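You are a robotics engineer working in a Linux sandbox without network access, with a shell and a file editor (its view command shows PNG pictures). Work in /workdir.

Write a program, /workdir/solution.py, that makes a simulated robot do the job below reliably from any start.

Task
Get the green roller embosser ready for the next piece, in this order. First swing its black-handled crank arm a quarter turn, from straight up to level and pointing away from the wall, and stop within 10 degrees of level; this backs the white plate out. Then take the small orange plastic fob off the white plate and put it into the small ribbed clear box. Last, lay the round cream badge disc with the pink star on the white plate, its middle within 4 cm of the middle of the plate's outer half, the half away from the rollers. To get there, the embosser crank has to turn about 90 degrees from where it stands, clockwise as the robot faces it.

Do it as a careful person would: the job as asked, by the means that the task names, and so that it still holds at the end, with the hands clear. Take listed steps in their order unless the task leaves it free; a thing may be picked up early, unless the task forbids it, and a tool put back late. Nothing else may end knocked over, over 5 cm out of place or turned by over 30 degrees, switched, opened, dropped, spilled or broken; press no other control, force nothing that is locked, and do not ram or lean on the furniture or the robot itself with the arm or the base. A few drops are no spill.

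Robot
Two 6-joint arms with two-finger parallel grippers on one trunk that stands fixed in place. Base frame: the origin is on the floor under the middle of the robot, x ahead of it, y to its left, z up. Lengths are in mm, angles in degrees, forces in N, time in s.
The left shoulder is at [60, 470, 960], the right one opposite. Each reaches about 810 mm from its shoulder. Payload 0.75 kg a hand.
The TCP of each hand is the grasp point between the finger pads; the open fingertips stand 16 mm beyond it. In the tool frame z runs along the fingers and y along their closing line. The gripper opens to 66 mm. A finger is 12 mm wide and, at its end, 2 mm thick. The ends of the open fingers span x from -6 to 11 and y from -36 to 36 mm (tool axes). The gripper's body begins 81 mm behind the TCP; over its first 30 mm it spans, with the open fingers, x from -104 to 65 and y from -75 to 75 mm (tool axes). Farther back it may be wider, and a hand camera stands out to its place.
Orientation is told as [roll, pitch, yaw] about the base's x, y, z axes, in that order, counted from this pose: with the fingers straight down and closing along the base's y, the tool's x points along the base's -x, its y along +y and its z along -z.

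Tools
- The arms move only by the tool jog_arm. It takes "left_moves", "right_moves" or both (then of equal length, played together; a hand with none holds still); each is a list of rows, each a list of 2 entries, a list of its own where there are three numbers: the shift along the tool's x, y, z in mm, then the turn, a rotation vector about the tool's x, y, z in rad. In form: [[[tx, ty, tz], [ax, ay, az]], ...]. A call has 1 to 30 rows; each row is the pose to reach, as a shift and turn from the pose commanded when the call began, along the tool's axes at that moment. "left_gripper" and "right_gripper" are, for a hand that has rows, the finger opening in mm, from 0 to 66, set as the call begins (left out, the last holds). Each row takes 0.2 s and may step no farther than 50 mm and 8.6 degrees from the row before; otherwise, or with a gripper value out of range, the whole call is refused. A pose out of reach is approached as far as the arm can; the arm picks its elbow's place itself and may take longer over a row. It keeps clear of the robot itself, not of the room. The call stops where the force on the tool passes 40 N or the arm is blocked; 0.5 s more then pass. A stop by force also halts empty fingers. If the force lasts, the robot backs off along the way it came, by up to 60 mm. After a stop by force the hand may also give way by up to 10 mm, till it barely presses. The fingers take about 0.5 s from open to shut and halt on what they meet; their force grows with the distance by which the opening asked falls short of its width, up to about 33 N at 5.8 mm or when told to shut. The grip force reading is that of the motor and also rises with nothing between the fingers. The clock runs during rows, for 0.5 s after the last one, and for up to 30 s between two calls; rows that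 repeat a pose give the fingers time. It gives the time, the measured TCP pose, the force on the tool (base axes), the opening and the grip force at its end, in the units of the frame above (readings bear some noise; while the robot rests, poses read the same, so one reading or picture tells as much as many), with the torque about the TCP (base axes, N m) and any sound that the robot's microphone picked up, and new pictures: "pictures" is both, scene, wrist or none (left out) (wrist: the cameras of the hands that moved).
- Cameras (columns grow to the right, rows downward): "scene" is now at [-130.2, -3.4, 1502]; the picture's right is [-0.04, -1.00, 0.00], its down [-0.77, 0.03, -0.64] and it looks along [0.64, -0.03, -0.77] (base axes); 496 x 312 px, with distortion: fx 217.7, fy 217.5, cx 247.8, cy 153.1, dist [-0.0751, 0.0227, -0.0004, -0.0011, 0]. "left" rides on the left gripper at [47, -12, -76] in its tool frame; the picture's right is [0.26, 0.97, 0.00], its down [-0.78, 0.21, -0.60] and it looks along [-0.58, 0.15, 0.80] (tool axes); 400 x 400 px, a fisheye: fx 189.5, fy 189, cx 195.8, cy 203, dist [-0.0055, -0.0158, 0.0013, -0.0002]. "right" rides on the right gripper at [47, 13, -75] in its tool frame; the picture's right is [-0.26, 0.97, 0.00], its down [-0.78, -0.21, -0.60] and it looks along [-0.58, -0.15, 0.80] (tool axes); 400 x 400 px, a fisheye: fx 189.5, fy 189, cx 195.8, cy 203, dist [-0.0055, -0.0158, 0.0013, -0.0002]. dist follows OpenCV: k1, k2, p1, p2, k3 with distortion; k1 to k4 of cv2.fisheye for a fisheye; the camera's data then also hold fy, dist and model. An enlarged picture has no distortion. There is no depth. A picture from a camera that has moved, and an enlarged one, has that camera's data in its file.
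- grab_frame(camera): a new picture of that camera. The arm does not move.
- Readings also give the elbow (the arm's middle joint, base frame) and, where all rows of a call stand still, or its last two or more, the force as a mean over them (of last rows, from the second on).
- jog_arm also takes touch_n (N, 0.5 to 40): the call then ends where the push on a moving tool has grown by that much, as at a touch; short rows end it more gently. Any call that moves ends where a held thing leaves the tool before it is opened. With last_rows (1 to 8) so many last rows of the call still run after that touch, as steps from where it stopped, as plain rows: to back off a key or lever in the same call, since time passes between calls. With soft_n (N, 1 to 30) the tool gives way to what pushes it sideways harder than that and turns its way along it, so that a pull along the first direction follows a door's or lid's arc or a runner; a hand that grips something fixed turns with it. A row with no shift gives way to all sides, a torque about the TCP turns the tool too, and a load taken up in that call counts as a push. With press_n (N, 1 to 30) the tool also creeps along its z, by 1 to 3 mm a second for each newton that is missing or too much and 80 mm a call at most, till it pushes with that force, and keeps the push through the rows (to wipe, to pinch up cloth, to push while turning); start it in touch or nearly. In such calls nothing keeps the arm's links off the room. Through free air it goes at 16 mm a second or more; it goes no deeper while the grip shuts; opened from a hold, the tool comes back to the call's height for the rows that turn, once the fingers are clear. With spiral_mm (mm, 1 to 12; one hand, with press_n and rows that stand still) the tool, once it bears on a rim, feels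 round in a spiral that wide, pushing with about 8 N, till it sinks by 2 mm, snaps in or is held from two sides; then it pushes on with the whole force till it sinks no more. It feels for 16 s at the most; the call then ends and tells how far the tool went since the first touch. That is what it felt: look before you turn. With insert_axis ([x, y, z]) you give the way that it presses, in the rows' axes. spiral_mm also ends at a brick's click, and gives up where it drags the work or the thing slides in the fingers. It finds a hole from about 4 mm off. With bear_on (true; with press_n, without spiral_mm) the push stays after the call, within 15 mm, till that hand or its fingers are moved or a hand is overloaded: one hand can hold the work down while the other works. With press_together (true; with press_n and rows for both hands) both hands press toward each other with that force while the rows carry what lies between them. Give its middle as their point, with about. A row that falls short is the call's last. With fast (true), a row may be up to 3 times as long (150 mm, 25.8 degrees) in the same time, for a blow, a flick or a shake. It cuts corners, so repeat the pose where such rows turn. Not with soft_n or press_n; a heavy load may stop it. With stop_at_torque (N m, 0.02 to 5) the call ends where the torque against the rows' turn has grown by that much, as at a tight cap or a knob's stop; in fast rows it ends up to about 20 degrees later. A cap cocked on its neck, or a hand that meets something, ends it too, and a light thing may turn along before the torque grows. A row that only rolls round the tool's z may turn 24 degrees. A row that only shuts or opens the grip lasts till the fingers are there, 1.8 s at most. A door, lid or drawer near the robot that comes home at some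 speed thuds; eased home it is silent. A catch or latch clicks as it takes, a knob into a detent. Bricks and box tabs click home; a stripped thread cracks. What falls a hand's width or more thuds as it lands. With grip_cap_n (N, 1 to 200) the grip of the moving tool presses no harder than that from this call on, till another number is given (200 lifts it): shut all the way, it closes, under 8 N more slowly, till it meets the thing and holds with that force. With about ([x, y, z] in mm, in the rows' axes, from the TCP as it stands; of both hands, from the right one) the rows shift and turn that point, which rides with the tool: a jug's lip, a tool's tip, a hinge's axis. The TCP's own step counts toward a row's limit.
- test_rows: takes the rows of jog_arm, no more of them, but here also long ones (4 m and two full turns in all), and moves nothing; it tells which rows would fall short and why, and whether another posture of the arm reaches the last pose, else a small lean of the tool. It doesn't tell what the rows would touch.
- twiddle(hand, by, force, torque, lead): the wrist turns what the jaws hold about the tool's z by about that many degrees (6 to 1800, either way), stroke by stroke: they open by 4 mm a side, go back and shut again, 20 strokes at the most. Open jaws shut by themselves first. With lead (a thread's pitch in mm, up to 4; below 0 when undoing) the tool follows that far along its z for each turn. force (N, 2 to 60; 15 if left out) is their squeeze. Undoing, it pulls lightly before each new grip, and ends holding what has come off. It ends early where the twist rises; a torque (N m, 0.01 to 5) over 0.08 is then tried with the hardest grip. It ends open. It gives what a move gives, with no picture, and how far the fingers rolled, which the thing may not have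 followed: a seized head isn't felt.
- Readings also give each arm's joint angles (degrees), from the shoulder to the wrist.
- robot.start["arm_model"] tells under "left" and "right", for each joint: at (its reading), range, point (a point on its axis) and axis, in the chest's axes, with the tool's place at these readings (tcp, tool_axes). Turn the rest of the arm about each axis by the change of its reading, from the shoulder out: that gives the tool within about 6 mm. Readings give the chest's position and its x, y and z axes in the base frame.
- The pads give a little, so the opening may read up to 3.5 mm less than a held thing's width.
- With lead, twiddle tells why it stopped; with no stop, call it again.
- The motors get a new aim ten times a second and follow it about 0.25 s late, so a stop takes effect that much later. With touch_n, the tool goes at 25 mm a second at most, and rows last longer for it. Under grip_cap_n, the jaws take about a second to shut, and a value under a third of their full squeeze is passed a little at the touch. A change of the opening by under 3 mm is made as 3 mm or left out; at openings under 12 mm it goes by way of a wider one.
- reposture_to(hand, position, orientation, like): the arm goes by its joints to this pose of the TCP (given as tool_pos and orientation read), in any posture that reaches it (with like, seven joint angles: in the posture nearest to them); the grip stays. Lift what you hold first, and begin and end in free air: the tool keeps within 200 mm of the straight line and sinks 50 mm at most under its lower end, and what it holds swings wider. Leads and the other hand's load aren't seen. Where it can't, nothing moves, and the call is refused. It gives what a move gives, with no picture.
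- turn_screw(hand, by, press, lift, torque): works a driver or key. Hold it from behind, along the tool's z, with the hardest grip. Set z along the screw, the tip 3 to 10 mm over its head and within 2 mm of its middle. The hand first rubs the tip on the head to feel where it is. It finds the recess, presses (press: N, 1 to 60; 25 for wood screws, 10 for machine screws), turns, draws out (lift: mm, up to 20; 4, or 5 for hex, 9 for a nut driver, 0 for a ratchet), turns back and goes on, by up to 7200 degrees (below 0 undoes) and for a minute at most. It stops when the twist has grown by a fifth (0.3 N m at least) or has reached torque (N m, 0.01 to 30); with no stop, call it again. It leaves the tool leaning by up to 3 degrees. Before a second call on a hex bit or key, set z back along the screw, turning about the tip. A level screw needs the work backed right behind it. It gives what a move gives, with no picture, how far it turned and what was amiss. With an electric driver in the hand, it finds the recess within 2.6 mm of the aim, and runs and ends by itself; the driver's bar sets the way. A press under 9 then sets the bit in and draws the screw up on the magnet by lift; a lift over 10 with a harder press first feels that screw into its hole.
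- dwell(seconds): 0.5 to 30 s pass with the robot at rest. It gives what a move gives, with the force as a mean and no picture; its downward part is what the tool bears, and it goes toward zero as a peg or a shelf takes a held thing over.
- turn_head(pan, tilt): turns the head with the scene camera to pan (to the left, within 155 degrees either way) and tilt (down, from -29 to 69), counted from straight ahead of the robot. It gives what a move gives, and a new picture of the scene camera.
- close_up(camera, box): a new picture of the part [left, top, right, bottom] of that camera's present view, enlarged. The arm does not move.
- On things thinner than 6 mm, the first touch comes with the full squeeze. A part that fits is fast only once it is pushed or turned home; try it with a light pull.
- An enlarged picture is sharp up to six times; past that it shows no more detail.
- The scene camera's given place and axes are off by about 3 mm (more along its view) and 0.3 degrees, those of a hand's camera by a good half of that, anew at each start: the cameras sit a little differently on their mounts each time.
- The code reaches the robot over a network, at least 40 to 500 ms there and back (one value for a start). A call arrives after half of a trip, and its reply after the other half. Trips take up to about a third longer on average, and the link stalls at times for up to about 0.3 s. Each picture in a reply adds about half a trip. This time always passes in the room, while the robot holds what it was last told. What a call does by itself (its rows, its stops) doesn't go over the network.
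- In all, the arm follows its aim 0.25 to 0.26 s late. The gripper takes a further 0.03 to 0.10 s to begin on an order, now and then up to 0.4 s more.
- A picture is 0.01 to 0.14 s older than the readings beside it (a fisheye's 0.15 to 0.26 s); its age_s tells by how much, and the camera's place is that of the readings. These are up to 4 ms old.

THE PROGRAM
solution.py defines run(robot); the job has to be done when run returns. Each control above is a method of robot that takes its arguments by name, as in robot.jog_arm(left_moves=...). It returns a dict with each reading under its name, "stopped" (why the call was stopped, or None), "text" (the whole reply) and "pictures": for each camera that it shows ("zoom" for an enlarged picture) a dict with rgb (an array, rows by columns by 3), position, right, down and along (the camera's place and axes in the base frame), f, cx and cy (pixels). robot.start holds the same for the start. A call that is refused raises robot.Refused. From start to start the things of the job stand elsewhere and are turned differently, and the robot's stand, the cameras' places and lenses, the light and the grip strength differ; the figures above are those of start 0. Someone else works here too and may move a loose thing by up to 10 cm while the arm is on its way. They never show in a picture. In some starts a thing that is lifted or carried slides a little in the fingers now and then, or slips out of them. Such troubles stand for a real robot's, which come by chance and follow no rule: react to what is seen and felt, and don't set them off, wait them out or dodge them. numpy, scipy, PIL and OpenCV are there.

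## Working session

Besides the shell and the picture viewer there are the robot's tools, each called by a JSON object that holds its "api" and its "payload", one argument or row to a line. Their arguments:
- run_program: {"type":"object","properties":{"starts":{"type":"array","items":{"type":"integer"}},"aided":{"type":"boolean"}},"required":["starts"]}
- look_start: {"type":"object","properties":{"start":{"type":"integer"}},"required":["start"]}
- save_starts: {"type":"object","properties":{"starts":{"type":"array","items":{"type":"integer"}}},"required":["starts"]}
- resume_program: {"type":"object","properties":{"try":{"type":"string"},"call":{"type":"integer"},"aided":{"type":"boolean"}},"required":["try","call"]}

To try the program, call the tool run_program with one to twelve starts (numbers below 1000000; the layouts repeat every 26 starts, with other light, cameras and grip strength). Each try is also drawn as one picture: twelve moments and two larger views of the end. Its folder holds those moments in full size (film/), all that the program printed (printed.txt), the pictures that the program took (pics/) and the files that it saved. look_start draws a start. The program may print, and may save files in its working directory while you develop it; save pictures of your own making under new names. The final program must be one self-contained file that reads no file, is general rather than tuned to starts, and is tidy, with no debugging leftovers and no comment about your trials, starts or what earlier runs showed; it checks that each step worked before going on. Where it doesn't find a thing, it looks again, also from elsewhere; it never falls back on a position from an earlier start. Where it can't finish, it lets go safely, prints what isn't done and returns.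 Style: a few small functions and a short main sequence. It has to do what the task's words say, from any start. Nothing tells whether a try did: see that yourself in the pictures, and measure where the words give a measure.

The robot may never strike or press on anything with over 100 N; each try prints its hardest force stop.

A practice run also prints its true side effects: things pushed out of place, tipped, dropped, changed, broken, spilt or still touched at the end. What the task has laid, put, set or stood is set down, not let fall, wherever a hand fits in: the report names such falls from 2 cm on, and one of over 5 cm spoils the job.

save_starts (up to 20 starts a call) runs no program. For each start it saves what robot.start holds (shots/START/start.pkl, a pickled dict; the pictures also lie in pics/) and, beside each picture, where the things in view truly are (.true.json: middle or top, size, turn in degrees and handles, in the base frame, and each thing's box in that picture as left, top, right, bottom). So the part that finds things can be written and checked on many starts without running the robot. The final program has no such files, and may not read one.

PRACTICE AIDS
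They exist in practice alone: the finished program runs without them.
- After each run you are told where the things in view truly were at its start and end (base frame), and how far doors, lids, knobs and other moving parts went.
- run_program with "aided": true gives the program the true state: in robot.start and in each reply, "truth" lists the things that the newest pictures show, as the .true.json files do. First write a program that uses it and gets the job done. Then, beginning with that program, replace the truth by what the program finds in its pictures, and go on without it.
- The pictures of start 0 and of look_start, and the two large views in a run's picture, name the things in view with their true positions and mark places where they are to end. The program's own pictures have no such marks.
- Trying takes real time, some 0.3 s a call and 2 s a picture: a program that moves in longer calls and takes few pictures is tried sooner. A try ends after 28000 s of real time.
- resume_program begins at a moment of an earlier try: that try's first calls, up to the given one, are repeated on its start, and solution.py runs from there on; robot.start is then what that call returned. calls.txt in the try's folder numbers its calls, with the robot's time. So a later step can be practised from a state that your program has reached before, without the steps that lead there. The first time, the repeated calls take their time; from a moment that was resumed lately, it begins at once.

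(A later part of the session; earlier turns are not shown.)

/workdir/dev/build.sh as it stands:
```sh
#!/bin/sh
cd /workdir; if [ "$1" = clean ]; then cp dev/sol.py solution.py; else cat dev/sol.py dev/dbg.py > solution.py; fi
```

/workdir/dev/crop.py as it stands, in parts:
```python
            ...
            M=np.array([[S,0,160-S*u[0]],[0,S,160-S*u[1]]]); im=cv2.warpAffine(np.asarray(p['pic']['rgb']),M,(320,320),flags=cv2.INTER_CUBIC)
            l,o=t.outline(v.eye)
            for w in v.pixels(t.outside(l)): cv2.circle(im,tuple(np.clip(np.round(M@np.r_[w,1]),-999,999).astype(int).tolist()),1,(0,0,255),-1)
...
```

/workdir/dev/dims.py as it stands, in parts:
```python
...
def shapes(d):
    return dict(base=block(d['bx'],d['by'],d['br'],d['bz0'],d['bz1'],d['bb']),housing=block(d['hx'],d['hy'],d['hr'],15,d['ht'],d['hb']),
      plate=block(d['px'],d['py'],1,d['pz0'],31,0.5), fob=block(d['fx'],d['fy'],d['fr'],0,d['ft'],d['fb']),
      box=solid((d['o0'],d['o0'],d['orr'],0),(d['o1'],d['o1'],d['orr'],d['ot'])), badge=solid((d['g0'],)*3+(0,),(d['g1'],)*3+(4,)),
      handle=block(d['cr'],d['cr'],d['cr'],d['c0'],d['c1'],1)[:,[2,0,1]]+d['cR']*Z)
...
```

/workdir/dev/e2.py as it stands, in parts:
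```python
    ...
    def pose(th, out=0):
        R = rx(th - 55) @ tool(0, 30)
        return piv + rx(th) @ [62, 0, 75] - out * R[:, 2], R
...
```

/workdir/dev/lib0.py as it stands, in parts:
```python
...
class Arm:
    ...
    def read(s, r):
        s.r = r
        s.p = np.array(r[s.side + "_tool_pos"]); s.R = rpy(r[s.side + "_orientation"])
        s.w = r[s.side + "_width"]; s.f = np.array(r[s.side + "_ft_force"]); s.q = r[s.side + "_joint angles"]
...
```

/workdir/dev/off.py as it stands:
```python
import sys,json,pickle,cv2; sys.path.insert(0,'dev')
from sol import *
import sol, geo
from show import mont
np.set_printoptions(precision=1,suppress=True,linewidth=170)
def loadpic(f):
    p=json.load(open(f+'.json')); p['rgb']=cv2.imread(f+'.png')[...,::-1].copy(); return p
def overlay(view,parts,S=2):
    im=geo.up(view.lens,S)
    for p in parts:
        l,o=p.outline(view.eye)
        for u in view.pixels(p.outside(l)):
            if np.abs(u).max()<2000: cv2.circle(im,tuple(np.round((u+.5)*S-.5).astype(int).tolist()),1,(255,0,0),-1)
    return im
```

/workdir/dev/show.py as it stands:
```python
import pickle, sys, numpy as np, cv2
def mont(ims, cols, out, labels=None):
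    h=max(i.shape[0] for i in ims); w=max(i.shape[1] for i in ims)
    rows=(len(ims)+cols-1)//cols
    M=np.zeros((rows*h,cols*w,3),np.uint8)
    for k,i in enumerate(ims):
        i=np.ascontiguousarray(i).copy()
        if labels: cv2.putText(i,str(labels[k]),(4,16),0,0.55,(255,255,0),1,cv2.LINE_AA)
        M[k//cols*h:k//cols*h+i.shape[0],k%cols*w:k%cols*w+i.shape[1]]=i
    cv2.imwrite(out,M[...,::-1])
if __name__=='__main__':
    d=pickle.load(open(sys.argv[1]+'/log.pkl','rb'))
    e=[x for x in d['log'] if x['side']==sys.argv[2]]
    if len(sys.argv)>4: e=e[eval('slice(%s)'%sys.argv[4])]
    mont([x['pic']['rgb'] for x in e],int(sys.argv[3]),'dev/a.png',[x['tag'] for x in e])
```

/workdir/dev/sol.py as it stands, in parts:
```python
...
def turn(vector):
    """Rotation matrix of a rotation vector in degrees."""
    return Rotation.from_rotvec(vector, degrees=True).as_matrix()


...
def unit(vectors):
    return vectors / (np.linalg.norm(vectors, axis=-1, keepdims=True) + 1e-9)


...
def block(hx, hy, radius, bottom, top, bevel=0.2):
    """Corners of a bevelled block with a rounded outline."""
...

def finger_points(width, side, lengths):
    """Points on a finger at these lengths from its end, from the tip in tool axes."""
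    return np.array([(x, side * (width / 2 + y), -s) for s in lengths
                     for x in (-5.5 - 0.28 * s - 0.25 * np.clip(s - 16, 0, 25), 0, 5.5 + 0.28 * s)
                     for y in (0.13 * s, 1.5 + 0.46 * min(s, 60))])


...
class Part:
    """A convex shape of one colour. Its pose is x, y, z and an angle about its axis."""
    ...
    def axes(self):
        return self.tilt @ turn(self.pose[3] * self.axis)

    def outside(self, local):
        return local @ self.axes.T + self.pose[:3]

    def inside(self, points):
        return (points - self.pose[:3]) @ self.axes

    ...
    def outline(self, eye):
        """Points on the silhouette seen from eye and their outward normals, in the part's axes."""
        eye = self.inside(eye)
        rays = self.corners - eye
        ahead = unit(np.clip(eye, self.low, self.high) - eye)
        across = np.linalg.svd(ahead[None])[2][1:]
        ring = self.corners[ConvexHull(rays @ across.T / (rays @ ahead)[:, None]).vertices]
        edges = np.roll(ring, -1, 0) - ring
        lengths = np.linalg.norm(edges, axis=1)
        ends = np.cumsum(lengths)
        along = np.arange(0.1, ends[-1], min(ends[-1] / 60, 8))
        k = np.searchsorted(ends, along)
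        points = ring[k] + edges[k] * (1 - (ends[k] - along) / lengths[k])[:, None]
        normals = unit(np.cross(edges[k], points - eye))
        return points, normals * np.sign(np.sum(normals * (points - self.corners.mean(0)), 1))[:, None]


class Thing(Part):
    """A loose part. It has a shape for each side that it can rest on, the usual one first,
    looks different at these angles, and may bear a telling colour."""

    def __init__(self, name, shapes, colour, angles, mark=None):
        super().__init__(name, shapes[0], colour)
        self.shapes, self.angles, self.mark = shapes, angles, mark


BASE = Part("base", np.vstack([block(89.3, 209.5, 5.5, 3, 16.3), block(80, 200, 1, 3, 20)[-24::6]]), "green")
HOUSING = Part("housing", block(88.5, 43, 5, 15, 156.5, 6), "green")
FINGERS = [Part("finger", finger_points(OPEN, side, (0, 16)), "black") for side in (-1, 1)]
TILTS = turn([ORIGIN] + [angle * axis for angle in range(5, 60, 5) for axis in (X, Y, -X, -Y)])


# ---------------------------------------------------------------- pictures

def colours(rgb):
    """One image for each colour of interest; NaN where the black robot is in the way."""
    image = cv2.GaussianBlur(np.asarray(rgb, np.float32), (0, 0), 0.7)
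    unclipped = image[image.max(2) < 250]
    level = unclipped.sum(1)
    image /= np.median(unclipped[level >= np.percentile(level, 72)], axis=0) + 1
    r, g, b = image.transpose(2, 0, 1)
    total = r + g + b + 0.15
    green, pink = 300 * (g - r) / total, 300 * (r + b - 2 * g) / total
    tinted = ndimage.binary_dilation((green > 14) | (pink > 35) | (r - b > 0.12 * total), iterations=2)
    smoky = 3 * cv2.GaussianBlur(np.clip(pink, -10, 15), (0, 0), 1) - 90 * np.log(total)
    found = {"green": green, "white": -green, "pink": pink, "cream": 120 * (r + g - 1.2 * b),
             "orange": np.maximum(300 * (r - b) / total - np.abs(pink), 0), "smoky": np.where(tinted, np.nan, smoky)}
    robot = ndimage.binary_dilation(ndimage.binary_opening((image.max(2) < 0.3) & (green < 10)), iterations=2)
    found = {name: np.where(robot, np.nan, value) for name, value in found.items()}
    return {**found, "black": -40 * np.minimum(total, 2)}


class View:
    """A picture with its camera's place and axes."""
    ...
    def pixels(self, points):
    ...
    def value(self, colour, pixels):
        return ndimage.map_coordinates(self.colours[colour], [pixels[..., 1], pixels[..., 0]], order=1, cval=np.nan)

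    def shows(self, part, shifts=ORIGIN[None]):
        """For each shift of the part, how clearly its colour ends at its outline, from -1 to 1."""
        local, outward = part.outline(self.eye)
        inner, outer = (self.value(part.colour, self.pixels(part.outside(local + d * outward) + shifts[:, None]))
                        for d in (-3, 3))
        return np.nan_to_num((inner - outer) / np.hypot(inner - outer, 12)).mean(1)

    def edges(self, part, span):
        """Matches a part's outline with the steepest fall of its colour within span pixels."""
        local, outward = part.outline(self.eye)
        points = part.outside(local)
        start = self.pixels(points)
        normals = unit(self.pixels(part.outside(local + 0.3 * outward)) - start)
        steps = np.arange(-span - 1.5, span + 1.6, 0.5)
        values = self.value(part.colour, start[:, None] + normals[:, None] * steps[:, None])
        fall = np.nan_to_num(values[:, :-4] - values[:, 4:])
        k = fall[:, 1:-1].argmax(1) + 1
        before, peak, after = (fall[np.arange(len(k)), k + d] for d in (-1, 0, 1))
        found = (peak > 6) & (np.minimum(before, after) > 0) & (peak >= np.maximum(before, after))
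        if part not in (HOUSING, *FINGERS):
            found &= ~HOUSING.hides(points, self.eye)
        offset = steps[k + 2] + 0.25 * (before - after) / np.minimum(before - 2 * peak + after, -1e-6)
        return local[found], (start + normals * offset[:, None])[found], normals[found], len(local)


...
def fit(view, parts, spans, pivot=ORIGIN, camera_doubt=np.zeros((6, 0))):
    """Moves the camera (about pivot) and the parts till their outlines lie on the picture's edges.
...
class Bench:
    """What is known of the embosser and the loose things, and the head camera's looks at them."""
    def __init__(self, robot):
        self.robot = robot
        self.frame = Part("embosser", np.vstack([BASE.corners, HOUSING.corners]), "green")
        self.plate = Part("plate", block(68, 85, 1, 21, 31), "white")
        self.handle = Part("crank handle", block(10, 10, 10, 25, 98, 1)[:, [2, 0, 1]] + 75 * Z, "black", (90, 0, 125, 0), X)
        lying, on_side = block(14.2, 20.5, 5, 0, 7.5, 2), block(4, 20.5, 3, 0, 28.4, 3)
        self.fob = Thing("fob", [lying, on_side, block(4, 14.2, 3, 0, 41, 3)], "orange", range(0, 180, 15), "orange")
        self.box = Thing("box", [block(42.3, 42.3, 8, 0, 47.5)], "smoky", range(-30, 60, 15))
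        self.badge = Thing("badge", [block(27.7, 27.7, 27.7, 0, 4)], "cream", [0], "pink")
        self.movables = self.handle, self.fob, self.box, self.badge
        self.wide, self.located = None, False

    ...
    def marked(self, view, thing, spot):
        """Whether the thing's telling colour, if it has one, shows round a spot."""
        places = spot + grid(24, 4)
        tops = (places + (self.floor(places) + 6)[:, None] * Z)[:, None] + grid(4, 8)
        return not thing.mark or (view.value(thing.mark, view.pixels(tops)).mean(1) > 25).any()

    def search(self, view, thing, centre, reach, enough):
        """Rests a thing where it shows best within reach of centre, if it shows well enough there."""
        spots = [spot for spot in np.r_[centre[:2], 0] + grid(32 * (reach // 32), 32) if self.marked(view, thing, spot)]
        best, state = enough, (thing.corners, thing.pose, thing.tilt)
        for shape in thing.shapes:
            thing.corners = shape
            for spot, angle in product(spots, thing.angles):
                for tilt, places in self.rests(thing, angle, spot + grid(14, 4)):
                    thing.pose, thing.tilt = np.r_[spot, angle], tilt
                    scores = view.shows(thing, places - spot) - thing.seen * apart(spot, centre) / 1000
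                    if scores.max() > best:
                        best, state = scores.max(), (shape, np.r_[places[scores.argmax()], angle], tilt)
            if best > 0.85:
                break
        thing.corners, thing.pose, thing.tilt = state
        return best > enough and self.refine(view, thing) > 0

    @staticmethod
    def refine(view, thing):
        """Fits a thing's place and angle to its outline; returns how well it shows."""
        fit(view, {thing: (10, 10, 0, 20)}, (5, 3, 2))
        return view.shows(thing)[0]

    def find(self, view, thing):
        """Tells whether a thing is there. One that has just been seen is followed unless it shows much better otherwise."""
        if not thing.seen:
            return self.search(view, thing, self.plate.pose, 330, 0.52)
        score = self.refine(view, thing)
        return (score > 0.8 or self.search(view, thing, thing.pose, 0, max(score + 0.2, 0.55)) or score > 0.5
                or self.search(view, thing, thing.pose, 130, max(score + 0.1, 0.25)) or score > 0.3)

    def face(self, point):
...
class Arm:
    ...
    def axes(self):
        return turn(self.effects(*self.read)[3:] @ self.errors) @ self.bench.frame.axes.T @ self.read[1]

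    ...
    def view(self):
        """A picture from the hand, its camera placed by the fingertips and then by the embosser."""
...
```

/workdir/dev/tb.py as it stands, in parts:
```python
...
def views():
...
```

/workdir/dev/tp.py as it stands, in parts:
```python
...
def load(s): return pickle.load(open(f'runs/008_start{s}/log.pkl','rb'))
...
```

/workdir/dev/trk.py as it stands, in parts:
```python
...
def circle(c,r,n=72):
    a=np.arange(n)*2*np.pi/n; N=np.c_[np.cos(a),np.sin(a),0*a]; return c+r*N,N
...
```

View /workdir/dev/a.png

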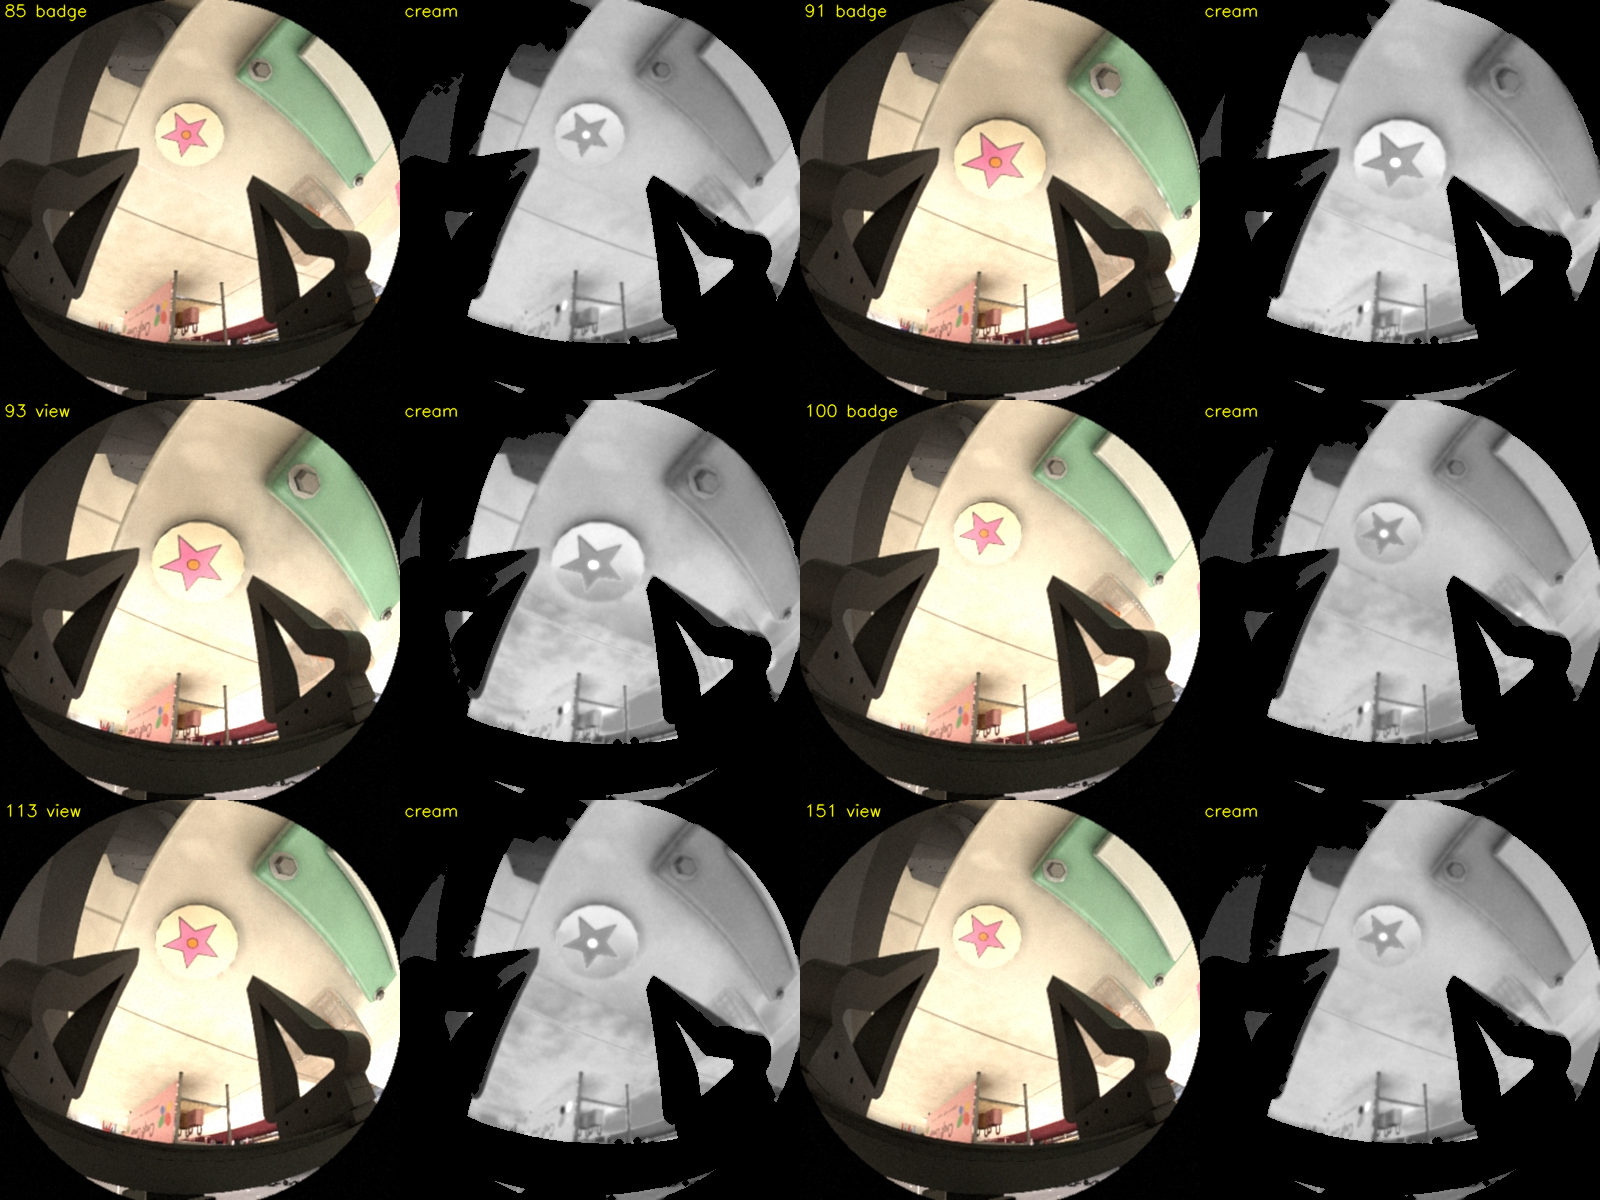

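```bash
cd /workdir; python3 - <<'E'
import sys,glob; sys.path.insert(0,'dev')
from off import *
ims=[];lab=[]
g=np.arange(-32,32,0.2); gx,gy=np.meshgrid(g,-g)
for run in ('020_start52','020_start55','020_start57','020_start60','019_start46','019_start40'):
    P=pickle.load(open(f'runs/{run}/views.pkl','rb'))
    for p in [[q for q in P if q['tag'].endswith('badge')][2], P[0]]:
        v=sol.View(p['pic']); v.eye,v.axes=p['eye'],p['axes']; c=p['poses']['badge'][:3]
        u=v.pixels(np.stack([gx+c[0],gy+c[1],gx*0+c[2]+4],-1)).astype(np.float32)
        im=cv2.remap(np.asarray(p['pic']['rgb']),u[...,0],u[...,1],cv2.INTER_CUBIC)
        cv2.circle(im,(160,160),int(27.7*5),(0,0,255),1); cv2.circle(im,(160,160),100,(0,0,255),1);cv2.circle(im,(160,160),45,(0,0,255),1); cv2.circle(im,(160,160),1,(0,0,255),-1)
        ims.append(im); lab.append(run[-2:]+' '+p['tag'])
mont(ims,4,'dev/a.png',lab)
E
```

```text
(no output)
```

View /workdir/dev/a.png

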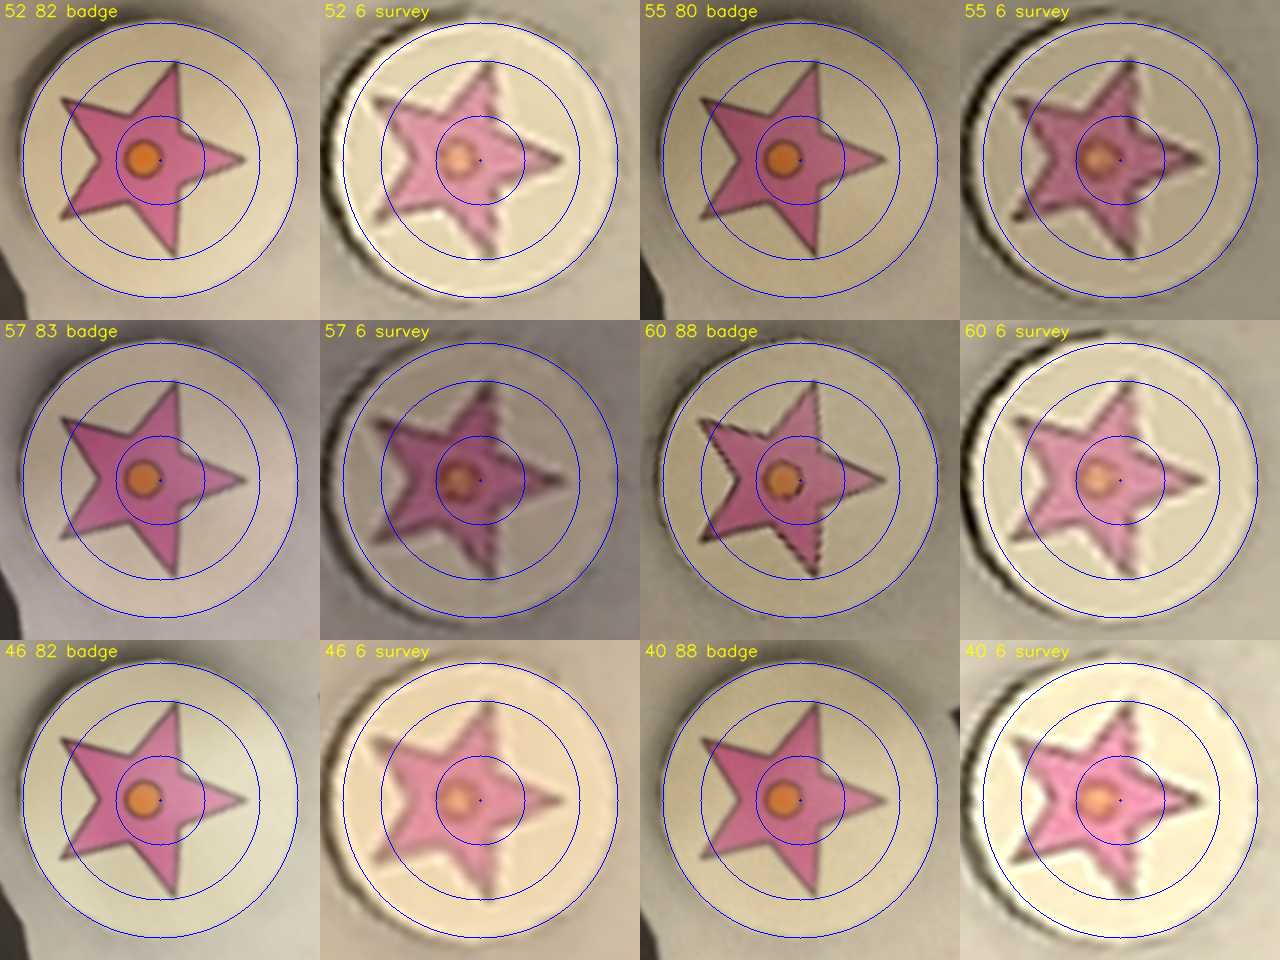

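```bash
cd /workdir/dev && cp sol.py sol_v7.py && python3 - <<'E'
s=open('sol.py').read()
def rep(a,b):
    global s
    assert s.count(a)==1,(a,s.count(a))
    s=s.replace(a,b)
rep('''def finger_points(width''','''def star(outer, inner):
    """Points on the edges of a five-pointed star, short of its tips, and their outward normals."""
    tip, notch = outer * X, inner * turn(36 * Z) @ X
    points = tip + np.linspace(0.4, 0.9, 5)[:, None] * (notch - tip)
    normals = np.tile(unit(np.cross(notch - tip, Z)), (5, 1))
    copies = [turn(angle * Z) * (1, side, 1) for angle in range(0, 360, 72) for side in (1, -1)]
    return np.vstack([points @ c.T for c in copies]), np.vstack([normals @ c.T for c in copies])


def finger_points(width''')
rep('''    """A loose part. It has a shape for each side that it can rest on, the usual one first,
    looks different at these angles, and may bear a telling colour."""

    def __init__(self, name, shapes, colour, angles, mark=None):
        super().__init__(name, shapes[0], colour)
        self.shapes, self.angles, self.mark = shapes, angles, mark
''','''    """A loose part. It has a shape for each side that it can rest on, the usual one first,
    and looks the same again after a turn by period."""

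    def __init__(self, name, shapes, colour, period):
        super().__init__(name, shapes[0], colour)
        self.shapes, self.period = shapes, period

    def refine(self, view):
        """Fits the place and angle to the outline in a view; returns how well it shows."""
        fit(view, {self: (10, 10, 0, 20)}, (5, 3, 2))
        return view.shows(self)[0]


class Badge(Thing):
    """It is told by its star, which stays crisp where the cream disc pales into the bench."""

    STAR_MIDDLE = np.array([-3.3, 0, 4])

    def outline(self, eye):
        points, normals = star(20.2, 8.6)
        return points + self.STAR_MIDDLE, normals

    def refine(self, view):
        """The star is off centre: of its five like turns, takes the one at which the disc shows best."""
        score = super().refine(view)
        disc = Part("disc", self.corners, "cream", self.pose)
        disc.tilt = self.tilt
        angles = np.arange(0, 360, self.period)
        shifts = (self.STAR_MIDDLE - turn(angles[:, None] * Z) @ self.STAR_MIDDLE) @ self.axes.T
        best = np.argmax(view.shows(disc, shifts) - 0.15 * self.seen * (angles > 0))
        self.pose = self.pose + np.r_[shifts[best], angles[best]]
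        return score
''')
rep('''"orange", range(0, 180, 15), "orange")''','''"orange", 180)''')
rep('''"smoky", range(-30, 60, 15))''','''"smoky", 90)''')
rep('''Thing("badge", [block(27.7, 27.7, 27.7, 0, 4)], "cream", [0], "pink")''','''Badge("badge", [block(27.7, 27.7, 27.7, 0, 4)], "pink", 72)''')
rep('''        """Whether the thing's telling colour, if it has one, shows round a spot."""''','''        """Whether the thing's colour shows round a spot; the clear box may be anywhere."""''')
rep('''return not thing.mark or (view.value(thing.mark, view.pixels(tops)).mean(1) > 25).any()''','''return thing is self.box or (view.value(thing.colour, view.pixels(tops)).mean(1) > 25).any()''')
rep('''        best, state = enough, (thing.corners, thing.pose, thing.tilt)
''','''        angles = thing.pose[3] + np.arange(-thing.period / 2, thing.period / 2, min(thing.period / 6, 15))
        best, state = enough, (thing.corners, thing.pose, thing.tilt)
''')
rep("product(spots, thing.angles)","product(spots, angles)")
rep("self.refine(view, thing) > 0\n","thing.refine(view) > 0\n")
rep('''    @staticmethod
    def refine(view, thing):
        """Fits a thing's place and angle to its outline; returns how well it shows."""
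        fit(view, {thing: (10, 10, 0, 20)}, (5, 3, 2))
        return view.shows(thing)[0]

''','')
rep("score = self.refine(view, thing)","score = thing.refine(view)")
open('sol.py','w').write(s)
E
cd /workdir; cat > dev/tstar.py <<'E'
"""fresh (unseen) badge search in every logged survey / badge view; compare with the logged disc fit"""
import sys,glob,time; sys.path.insert(0,'dev')
from off import *
runs=sorted(glob.glob('runs/01[4-9]_*/views.pkl')+glob.glob('runs/02*/views.pkl'))[int(sys.argv[1])::2]
res=[]
for f in runs:
    P=pickle.load(open(f,'rb')); last=None
    for i,p in enumerate(P):
        kind=p['tag'].split()[1]
        if kind not in('survey','badge') or (i and P[i-1]['tag'].endswith('box')): continue
        v=sol.View(p['pic']); v.eye,v.axes=p['eye'],p['axes']; b=sol.Bench(None)
        for k,q in p['poses'].items(): getattr(b,k).pose=q.copy()
        ref=p['poses']['badge'].copy(); b.badge.pose=np.zeros(4); t=time.process_time()
        ok=b.find(v,b.badge); t=time.process_time()-t
        d=sol.Part('d',b.badge.corners,'cream',b.badge.pose); d.tilt=b.badge.tilt
        an=np.arange(0,360,72); sh=(b.badge.STAR_MIDDLE-turn(an[:,None]*Z)@b.badge.STAR_MIDDLE)@b.badge.axes.T
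        s=np.sort(v.shows(d,sh))[::-1]
        res.append((f.split('/')[1],p['tag'],ok,v.shows(b.badge)[0],b.badge.pose[:3]-ref[:3],s[0],s[0]-s[1],t,b.badge.pose.copy()))
pickle.dump(res,open(f'/tmp/ts{sys.argv[1]}.pkl','wb'))
E
cat > dev/tstar2.py <<'E'
import pickle,numpy as np
np.set_printoptions(precision=2,suppress=True,linewidth=170)
R=pickle.load(open('/tmp/ts0.pkl','rb'))+pickle.load(open('/tmp/ts1.pkl','rb'))
for kind in('survey','badge'):
    q=[r for r in R if r[1].endswith(kind)]; good=[r for r in q if r[2] and np.linalg.norm(r[4])<2]
    print(kind,len(good),'/',len(q),'score',np.percentile([r[3] for r in good],[0,5,50]),'margin',np.percentile([r[6] for r in good],[0,5,50]),'d',np.mean([r[4] for r in good],0),np.std([r[4] for r in good],0),'t',np.percentile([r[7] for r in q],[50,100]))
    for r in q:
        if not(r[2] and np.linalg.norm(r[4])<2): print('  ',r[0],r[1],r[2],round(r[3],2),r[4].round(1),round(r[5],2),round(r[6],2),r[8].round(0))
E
(python3 dev/tstar.py 0 & python3 dev/tstar.py 1; wait); python3 dev/tstar2.py | cut -c1-170 | head -70
```

```text
survey 271 / 280 score [0.94 0.96 0.97] margin [0.03 0.1  0.39] d [-1.21 -0.01  0.  ] [0.24 0.26 0.12] t [1.42 3.05]
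   015_start11 101 survey True 0.97 [-3.7  0.1  3.7] 0.97 0.13 [ -13. -201.   20.   -1.]
   018_start20 80 survey True 0.97 [-2.1 -0.1  0. ] 0.53 0.5 [ -91. -270.    0.    0.]
   016_start13 175 survey True 0.96 [-2.2 -0.5  1.1] 0.97 0.16 [  -7. -176.   29.  -22.]
   016_start15 157 survey True 0.96 [-1.7  0.4  1.7] 0.88 0.12 [ -20. -228.   12.   -3.]
   017_start20 163 survey True 0.96 [-2.1  0.1  0. ] 0.52 0.5 [ -91. -270.    0.   -0.]
   017_start20 192 survey True 0.97 [-2.   0.1  0. ] 0.51 0.49 [ -91. -270.    0.    0.]
   017_start20 279 survey True 0.96 [-2.1  0.1  0. ] 0.51 0.48 [ -91. -270.    0.    0.]
   019_start49 110 survey True 0.96 [-2.   0.9  1.7] 0.85 0.08 [ -17. -225.   13.   29.]
   019_start49 156 survey True 0.98 [ 2.  -0.6  0. ] 0.93 0.0 [  -1. -130.   31.   44.]
badge 299 / 325 score [0.53 0.98 0.99] margin [0.01 0.07 0.18] d [-0.05  0.22  0.02] [0.26 0.3  0.29] t [1.   3.06]
   015_start11 103 badge True 0.99 [ 0.1 -0.3  3.7] 0.98 0.12 [ -11. -201.   20.   -1.]
   015_start11 105 badge True 0.99 [-1.3 -0.6  3.7] 0.97 0.12 [ -11. -201.   20.   -1.]
   015_start11 107 badge True 0.99 [0.8 2.2 3.7] 0.96 0.18 [ -11. -201.   20.   -1.]
   015_start11 109 badge True 0.99 [-1.8 -0.6  3.7] 0.96 0.19 [ -11. -201.   20.   -1.]
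   015_start11 111 badge True 0.99 [0.8 1.7 3.7] 0.96 0.19 [ -11. -201.   20.   -1.]
   015_start11 114 badge True 0.99 [-2.2 -0.7  3.7] 0.91 0.17 [ -11. -201.   20.   -1.]
   016_start14 137 badge True 0.94 [-0.5  2.6  0. ] 0.62 0.17 [ -24. -173.   31.    5.]
   016_start14 152 badge True 0.99 [-0.1  2.5  1.8] 0.86 0.23 [ -38. -190.   24.    0.]
   020_start58 100 badge True 0.98 [ 25.1 -28.8   0. ] 0.03 0.04 [ -91. -270.    0.   -0.]
   020_start58 102 badge True 0.97 [ 38.3 -28.6   0. ] 0.1 0.05 [ -90. -269.    0.   -0.]
   020_start58 122 badge True 0.98 [ 13.8 -39.2   0. ] 0.09 0.04 [ -92. -270.    0.   -0.]
   020_start58 142 badge True 0.98 [ 11.5 -38.4   0. ] 0.18 0.06 [ -91. -270.    0.   -0.]
   016_start15 161 badge True 0.98 [-0.7 -0.1  1.9] 0.96 0.06 [ -20. -228.   12.   -4.]
   016_start15 163 badge True 0.99 [-1.   0.2  2.2] 0.9 0.06 [ -20. -228.   12.   -4.]
   016_start15 168 badge True 0.99 [-1.8 -2.6  0.5] 0.71 0.03 [ -22. -231.   10.  284.]
   018_start19 130 badge True 0.98 [-2.2 -1.5 -1.2] 0.93 0.03 [ -24. -229.   10.  283.]
   018_start19 132 badge False 0.0 [ 20.6 231.6 -11.5] 0.0 0.0 [0. 0. 0. 0.]
   018_start19 134 badge False 0.0 [ 20.7 231.9 -11.5] 0.0 0.0 [0. 0. 0. 0.]
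   018_start19 136 badge True 0.9 [-2.7  2.7 -1.2] 0.76 0.06 [ -23. -229.   10.  283.]
   018_start19 140 badge False 0.0 [ 20.9 233.1 -11.5] 0.0 0.0 [0. 0. 0. 0.]
   019_start49 98 badge True 0.98 [-1.   1.8  0. ] 0.65 0.19 [ -36. -276.    0.   -3.]
   019_start49 116 badge True 0.99 [-0.6 -2.2 -0.4] 0.89 0.03 [ -16. -228.   11.  317.]
   019_start49 118 badge True 0.97 [-1.   2.7 -0.4] 0.86 0.23 [ -17. -228.   11.  316.]
   019_start49 120 badge True 0.97 [-0.1  2.9 -0.4] 0.59 0.16 [ -16. -228.   11.  317.]
   019_start49 122 badge True 0.98 [-0.7  2.2 -0.4] 0.86 0.09 [ -16. -228.   11.  316.]
   019_start49 128 badge False 0.0 [ 19.  229.9 -11.5] 0.0 0.0 [0. 0. 0. 0.]
```

```bash
cd /workdir; python3 dev/crop.py badge 018_start19:130,132,134,136,140 019_start49:122,128 016_start15:168
```

```text
(no output)
```

View /workdir/dev/a.png

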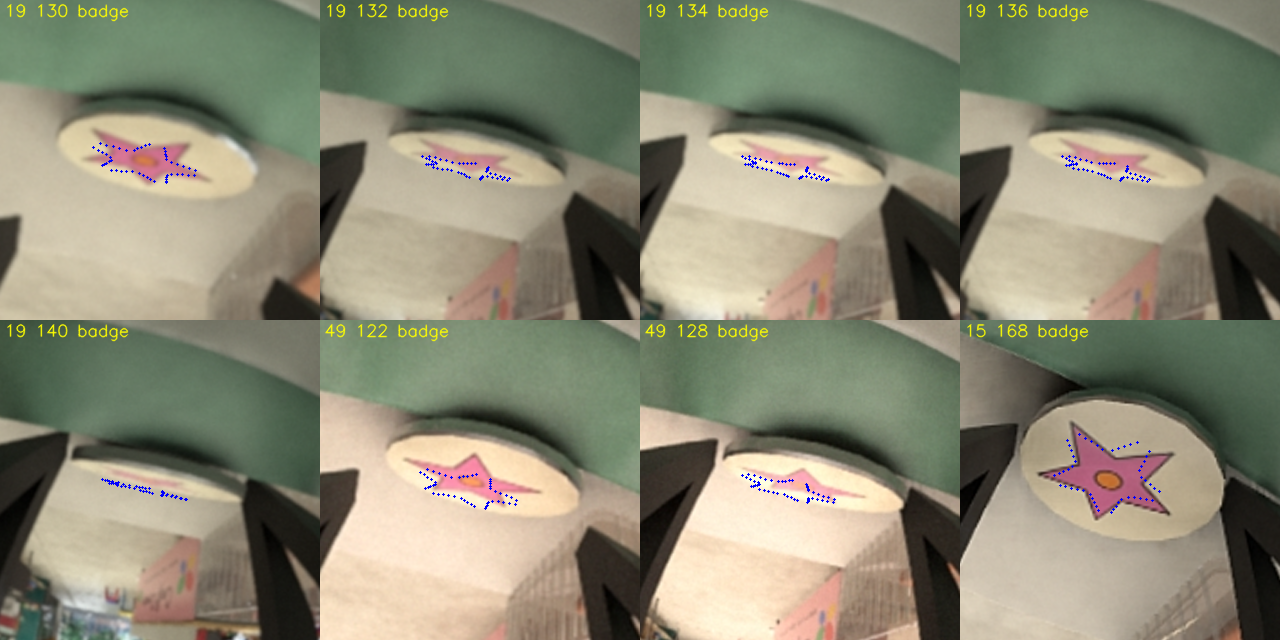

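```bash
cd /workdir/dev && python3 - <<'E'
s=open('sol.py').read()
def rep(a,b):
    global s
    assert s.count(a)==1,(a,s.count(a))
    s=s.replace(a,b)
rep('''        """Points on the silhouette seen from eye and their outward normals, in the part's axes."""''',
'''        """Points on the silhouette seen from eye, their outward normals (in the part's axes) and its colour."""''')
rep('''        return points, normals * np.sign(np.sum(normals * (points - self.corners.mean(0)), 1))[:, None]
''','''        signs = np.sign(np.sum(normals * (points - self.corners.mean(0)), 1))
        return points, normals * signs[:, None], self.colour
''')
rep('''    """It is told by its star, which stays crisp where the cream disc pales into the bench."""
''','''    """Unless seen edge-on it is told by its star, which stays crisp where the disc pales into the bench."""
''')
rep('''        points, normals = star(20.2, 8.6)
        return points + self.STAR_MIDDLE, normals
''','''        if unit(self.inside(eye))[2] < 0.5:
            return self.disc().outline(eye)
        points, normals = star(20.2, 8.6)
        return points + self.STAR_MIDDLE, normals, self.colour

    def disc(self):
        disc = Part("disc", self.corners, "cream", self.pose)
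        disc.tilt = self.tilt
        return disc
''')
rep('''        disc = Part("disc", self.corners, "cream", self.pose)
        disc.tilt = self.tilt
        angles =''','''        angles =''')
rep("view.shows(disc, shifts)","view.shows(self.disc(), shifts)")
s=s.replace("local, outward = part.outline(self.eye)","local, outward, colour = part.outline(self.eye)")
rep("self.value(part.colour, self.pixels(part.outside(local + d","self.value(colour, self.pixels(part.outside(local + d")
rep("self.value(part.colour, start","self.value(colour, start")
open('sol.py','w').write(s)
E
sed -i 's/l,o=p.outline/l,o,_=p.outline/' off.py; sed -i 's/l,o=t.outline/l,o,_=t.outline/' crop.py
cd /workdir; cat > dev/tfollow.py <<'E'
"""follow the badge through the logged views as the program would (survey = fresh, hand = followed)"""
import sys,glob,time; sys.path.insert(0,'dev')
from off import *
runs=sorted(glob.glob('runs/01[4-9]_*/views.pkl')+glob.glob('runs/02*/views.pkl'))[int(sys.argv[1])::2]
res=[]
for f in runs:
    P=pickle.load(open(f,'rb')); b=sol.Bench(None)
    for i,p in enumerate(P):
        kind=p['tag'].split()[1]
        if kind not in('survey','badge') or (i and P[i-1]['tag'].endswith('box')): continue
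        v=sol.View(p['pic']); v.eye,v.axes=p['eye'],p['axes']
        for k,q in p['poses'].items():
            if k!='badge': getattr(b,k).pose=q.copy()
        ref=p['poses']['badge'].copy(); t=time.process_time()
        b.badge.seen=kind=='badge'
        ok=b.find(v,b.badge); t=time.process_time()-t
        if ok and kind=='badge': sol.fit(v,{b.badge:(12,12,0,12)},(10,7,4,2))
        d=b.badge.disc()
        an=np.arange(0,360,72); sh=(b.badge.STAR_MIDDLE-turn(an[:,None]*Z)@b.badge.STAR_MIDDLE)@b.badge.axes.T
        s=np.sort(v.shows(d,sh))[::-1]
        res.append((f.split('/')[1],p['tag'],ok,v.shows(b.badge)[0],b.badge.pose[:3]-ref[:3],s[0],s[0]-s[1],t,b.badge.pose.copy()))
pickle.dump(res,open(f'/tmp/ts{sys.argv[1]}.pkl','wb'))
E
(python3 dev/tfollow.py 0 & python3 dev/tfollow.py 1; wait); python3 dev/tstar2.py | cut -c1-170 | grep -v 015_start11 | head -60
```

```text
survey 270 / 280 score [0.94 0.95 0.97] margin [0.03 0.11 0.39] d [-1.21 -0.01 -0.  ] [0.24 0.25 0.1 ] t [1.12 2.98]
   016_start14 143 survey True 0.96 [-2.1  0.1  1.9] 0.97 0.08 [ -39. -191.   25.    1.]
   018_start20 80 survey True 0.97 [-2.1 -0.1  0. ] 0.53 0.5 [ -91. -270.    0.    0.]
   016_start13 175 survey True 0.96 [-2.2 -0.5  1. ] 0.97 0.16 [  -7. -176.   28.  -22.]
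   016_start15 157 survey True 0.96 [-1.7  0.4  1.7] 0.88 0.12 [ -20. -228.   12.   -3.]
   017_start20 163 survey True 0.96 [-2.1  0.1  0. ] 0.52 0.5 [ -91. -270.    0.   -0.]
   017_start20 192 survey True 0.97 [-2.   0.1  0. ] 0.51 0.49 [ -91. -270.    0.    0.]
   017_start20 279 survey True 0.96 [-2.1  0.1  0. ] 0.51 0.48 [ -91. -270.    0.    0.]
   019_start49 110 survey True 0.96 [-2.   0.9  1.7] 0.85 0.08 [ -17. -225.   13.   28.]
   019_start49 156 survey True 0.98 [ 2.  -0.6  0. ] 0.93 0.0 [  -1. -130.   31.   44.]
badge 301 / 325 score [0.53 0.95 0.99] margin [0.   0.06 0.18] d [-0.05  0.23  0.02] [0.24 0.27 0.28] t [0.01 0.71]
   016_start14 137 badge True 0.94 [-0.5  2.6  0. ] 0.62 0.17 [ -24. -173.   31.    5.]
   016_start14 145 badge True 0.99 [ 0.8 -0.7  2.1] 0.97 0.08 [ -37. -191.   25.    0.]
   016_start14 147 badge True 0.99 [-0.4 -1.1  1.8] 0.96 0.16 [ -38. -191.   25.    0.]
   016_start14 149 badge True 0.99 [ 1.2 -0.2  2.2] 0.95 0.22 [ -38. -190.   25.    0.]
   016_start14 152 badge True 0.99 [-0.2  2.6  2.7] 0.85 0.21 [ -38. -190.   25.    0.]
   020_start58 100 badge True 0.98 [ 25.1 -28.8   0. ] 0.03 0.04 [ -91. -270.    0.   -0.]
   020_start58 102 badge True 0.97 [ 38.3 -28.6   0. ] 0.1 0.05 [ -90. -269.    0.   -0.]
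   020_start58 122 badge True 0.98 [ 13.8 -39.2   0. ] 0.09 0.04 [ -92. -270.    0.   -0.]
   020_start58 142 badge True 0.98 [ 11.5 -38.4   0. ] 0.18 0.06 [ -91. -270.    0.   -0.]
   016_start15 161 badge True 0.98 [-0.7 -0.1  1.9] 0.96 0.07 [ -20. -228.   12.   -4.]
   016_start15 163 badge True 0.99 [-1.   0.2  2.2] 0.9 0.06 [ -20. -228.   12.   -4.]
   019_start49 98 badge True 0.98 [-1.   1.8  0. ] 0.65 0.19 [ -36. -276.    0.   -3.]
   019_start49 114 badge True 0.98 [-0.5  3.3  1.7] 0.63 0.02 [ -16. -225.   13.   28.]
   019_start49 116 badge True 0.82 [-0.2 -2.2  1.7] 0.82 0.17 [ -16. -228.   13.   38.]
   019_start49 118 badge True 0.69 [-0.5  1.4  1.7] 0.69 0.05 [ -16. -229.   13.   38.]
   019_start49 120 badge True 0.62 [0.2 1.7 1.7] 0.62 0.05 [ -16. -229.   13.   36.]
   019_start49 122 badge True 0.7 [-0.4  1.3  1.7] 0.7 0.09 [ -16. -229.   13.   36.]
   019_start49 128 badge True 0.62 [0.3 1.6 1.7] 0.62 0.01 [ -19. -228.   13.   36.]
```

```bash
cd /workdir; sh dev/build.sh; cat > dev/mins.py <<'E'
import re,sys,glob
for f in sorted(sum([glob.glob(f'runs/{r}_*/log.txt') for r in sys.argv[1:]],[])):
    t=open(f).read(); out=[]
    for k in ('crank handle','fob','box','badge'):
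        s=[float(x) for x in re.findall(r'LOOK '+k+r'\[.*? sc(-?[\d.]+)',t)]; out.append(f'{k[:5]} {min(s):.2f}/{len(s)}' if s else '-')
    sv=[l for l in t.splitlines() if 'SURVEY' in l]
    for k in ('fob','box','badge'):
        s=[float(x) for l in sv for x in re.findall(k+r'\[[^]]*\](?:STAND\d+)?(?:TILT\[[^]]*\])?(-?[\d.]+)',l)]; out.append(f'S{k} {min(s):.2f}' if s else '-')
    print(f.split('/')[1][4:],*out,'unseen',t.count('unseen'),'cpu',t.split()[-1][:3],sep=' | ')
E
python3 dev/mins.py 019 020
```

```text
start40 | crank 0.91/8 | fob 0.82/5 | box 0.41/3 | badge 0.86/5 | Sfob 0.90 | Sbox 0.85 | Sbadge 0.92 | unseen | 0 | cpu | 44.
start41 | crank 0.89/12 | fob 0.83/4 | box 0.56/3 | badge 0.79/10 | Sfob 0.91 | Sbox 0.86 | Sbadge 0.87 | unseen | 0 | cpu | 58.
start42 | crank 0.88/8 | fob 0.81/5 | box 0.46/3 | badge 0.76/7 | Sfob 0.90 | Sbox 0.85 | Sbadge 0.94 | unseen | 0 | cpu | 41.
start43 | crank 0.89/8 | fob 0.79/8 | box 0.32/5 | badge 0.85/5 | Sfob 0.88 | Sbox 0.88 | Sbadge 0.93 | unseen | 0 | cpu | 57.
start44 | crank 0.90/8 | fob 0.82/4 | box 0.46/3 | badge 0.87/4 | Sfob 0.93 | Sbox 0.87 | Sbadge 0.94 | unseen | 0 | cpu | 39.
start45 | crank 0.87/8 | fob 0.81/5 | box 0.55/2 | badge 0.84/8 | Sfob 0.89 | Sbox 0.84 | Sbadge 0.93 | unseen | 0 | cpu | 48.
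start46 | crank 0.83/8 | fob 0.81/4 | box 0.31/4 | badge 0.86/4 | Sfob 0.86 | Sbox 0.72 | Sbadge 0.91 | unseen | 0 | cpu | 47.
start47 | crank 0.83/8 | fob 0.99/5 | box 0.63/2 | badge 0.84/4 | Sfob 0.87 | Sbox 0.87 | Sbadge 0.93 | unseen | 0 | cpu | 43.
start48 | crank 0.62/8 | fob 0.78/4 | box 0.56/3 | badge 0.87/4 | Sfob 0.88 | Sbox 0.87 | Sbadge 0.93 | unseen | 0 | cpu | 41.
start49 | crank 0.86/8 | fob 0.99/4 | box 0.52/3 | badge 0.37/13 | Sfob 0.89 | Sbox 0.86 | Sbadge 0.85 | unseen | 0 | cpu | 53.
start50 | crank 0.89/8 | fob 0.99/4 | box 0.51/3 | badge 0.88/4 | Sfob 0.84 | Sbox 0.87 | Sbadge 0.94 | unseen | 0 | cpu | 40.
start51 | crank 0.76/8 | fob 0.86/4 | box 0.58/2 | badge 0.87/4 | Sfob 0.87 | Sbox 0.85 | Sbadge 0.93 | unseen | 0 | cpu | 43.
start52 | crank 0.58/8 | fob 0.81/4 | box 0.54/3 | badge 0.87/4 | Sfob 0.88 | Sbox 0.86 | Sbadge 0.93 | unseen | 0 | cpu | 37.
start53 | crank 0.83/8 | fob 0.80/4 | box 0.58/2 | badge 0.88/4 | Sfob 0.86 | Sbox 0.83 | Sbadge 0.93 | unseen | 0 | cpu | 34.
start54 | crank 0.71/8 | fob 0.93/6 | box 0.62/2 | badge 0.86/4 | Sfob 0.87 | Sbox 0.83 | Sbadge 0.93 | unseen | 0 | cpu | 36.
start55 | crank 0.88/8 | fob 0.99/4 | box 0.62/2 | badge 0.84/4 | Sfob 0.91 | Sbox 0.90 | Sbadge 0.94 | unseen | 0 | cpu | 38.
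start56 | crank 0.76/8 | fob 0.99/4 | box 0.60/3 | badge 0.83/6 | Sfob 0.87 | Sbox 0.84 | Sbadge 0.92 | unseen | 0 | cpu | 39.
start57 | crank 0.85/8 | fob 0.86/4 | box 0.59/3 | badge 0.85/4 | Sfob 0.89 | Sbox 0.82 | Sbadge 0.93 | unseen | 0 | cpu | 38.
start58 | crank 0.53/8 | fob 0.99/4 | box 0.61/3 | badge 0.19/19 | Sfob 0.86 | Sbox 0.82 | Sbadge 0.85 | unseen | 0 | cpu | 87.
start59 | crank 0.87/8 | fob 0.82/4 | box 0.56/2 | badge 0.86/4 | Sfob 0.85 | Sbox 0.84 | Sbadge 0.93 | unseen | 0 | cpu | 39.
start60 | crank 0.57/12 | fob 0.78/4 | box 0.54/2 | badge 0.72/7 | Sfob 0.85 | Sbox 0.86 | Sbadge 0.92 | unseen | 0 | cpu | 41.
start61 | crank 0.73/8 | fob 0.80/4 | box 0.50/3 | badge 0.84/6 | Sfob 0.92 | Sbox 0.84 | Sbadge 0.89 | unseen | 0 | cpu | 37.
start62 | crank 0.88/8 | fob 0.99/7 | box 0.62/3 | badge 0.67/7 | Sfob 0.89 | Sbox 0.88 | Sbadge 0.94 | unseen | 0 | cpu | 39.
start63 | crank 0.87/8 | fob 0.99/4 | box 0.63/2 | badge 0.86/4 | Sfob 0.90 | Sbox 0.89 | Sbadge 0.94 | unseen | 0 | cpu | 40.
```

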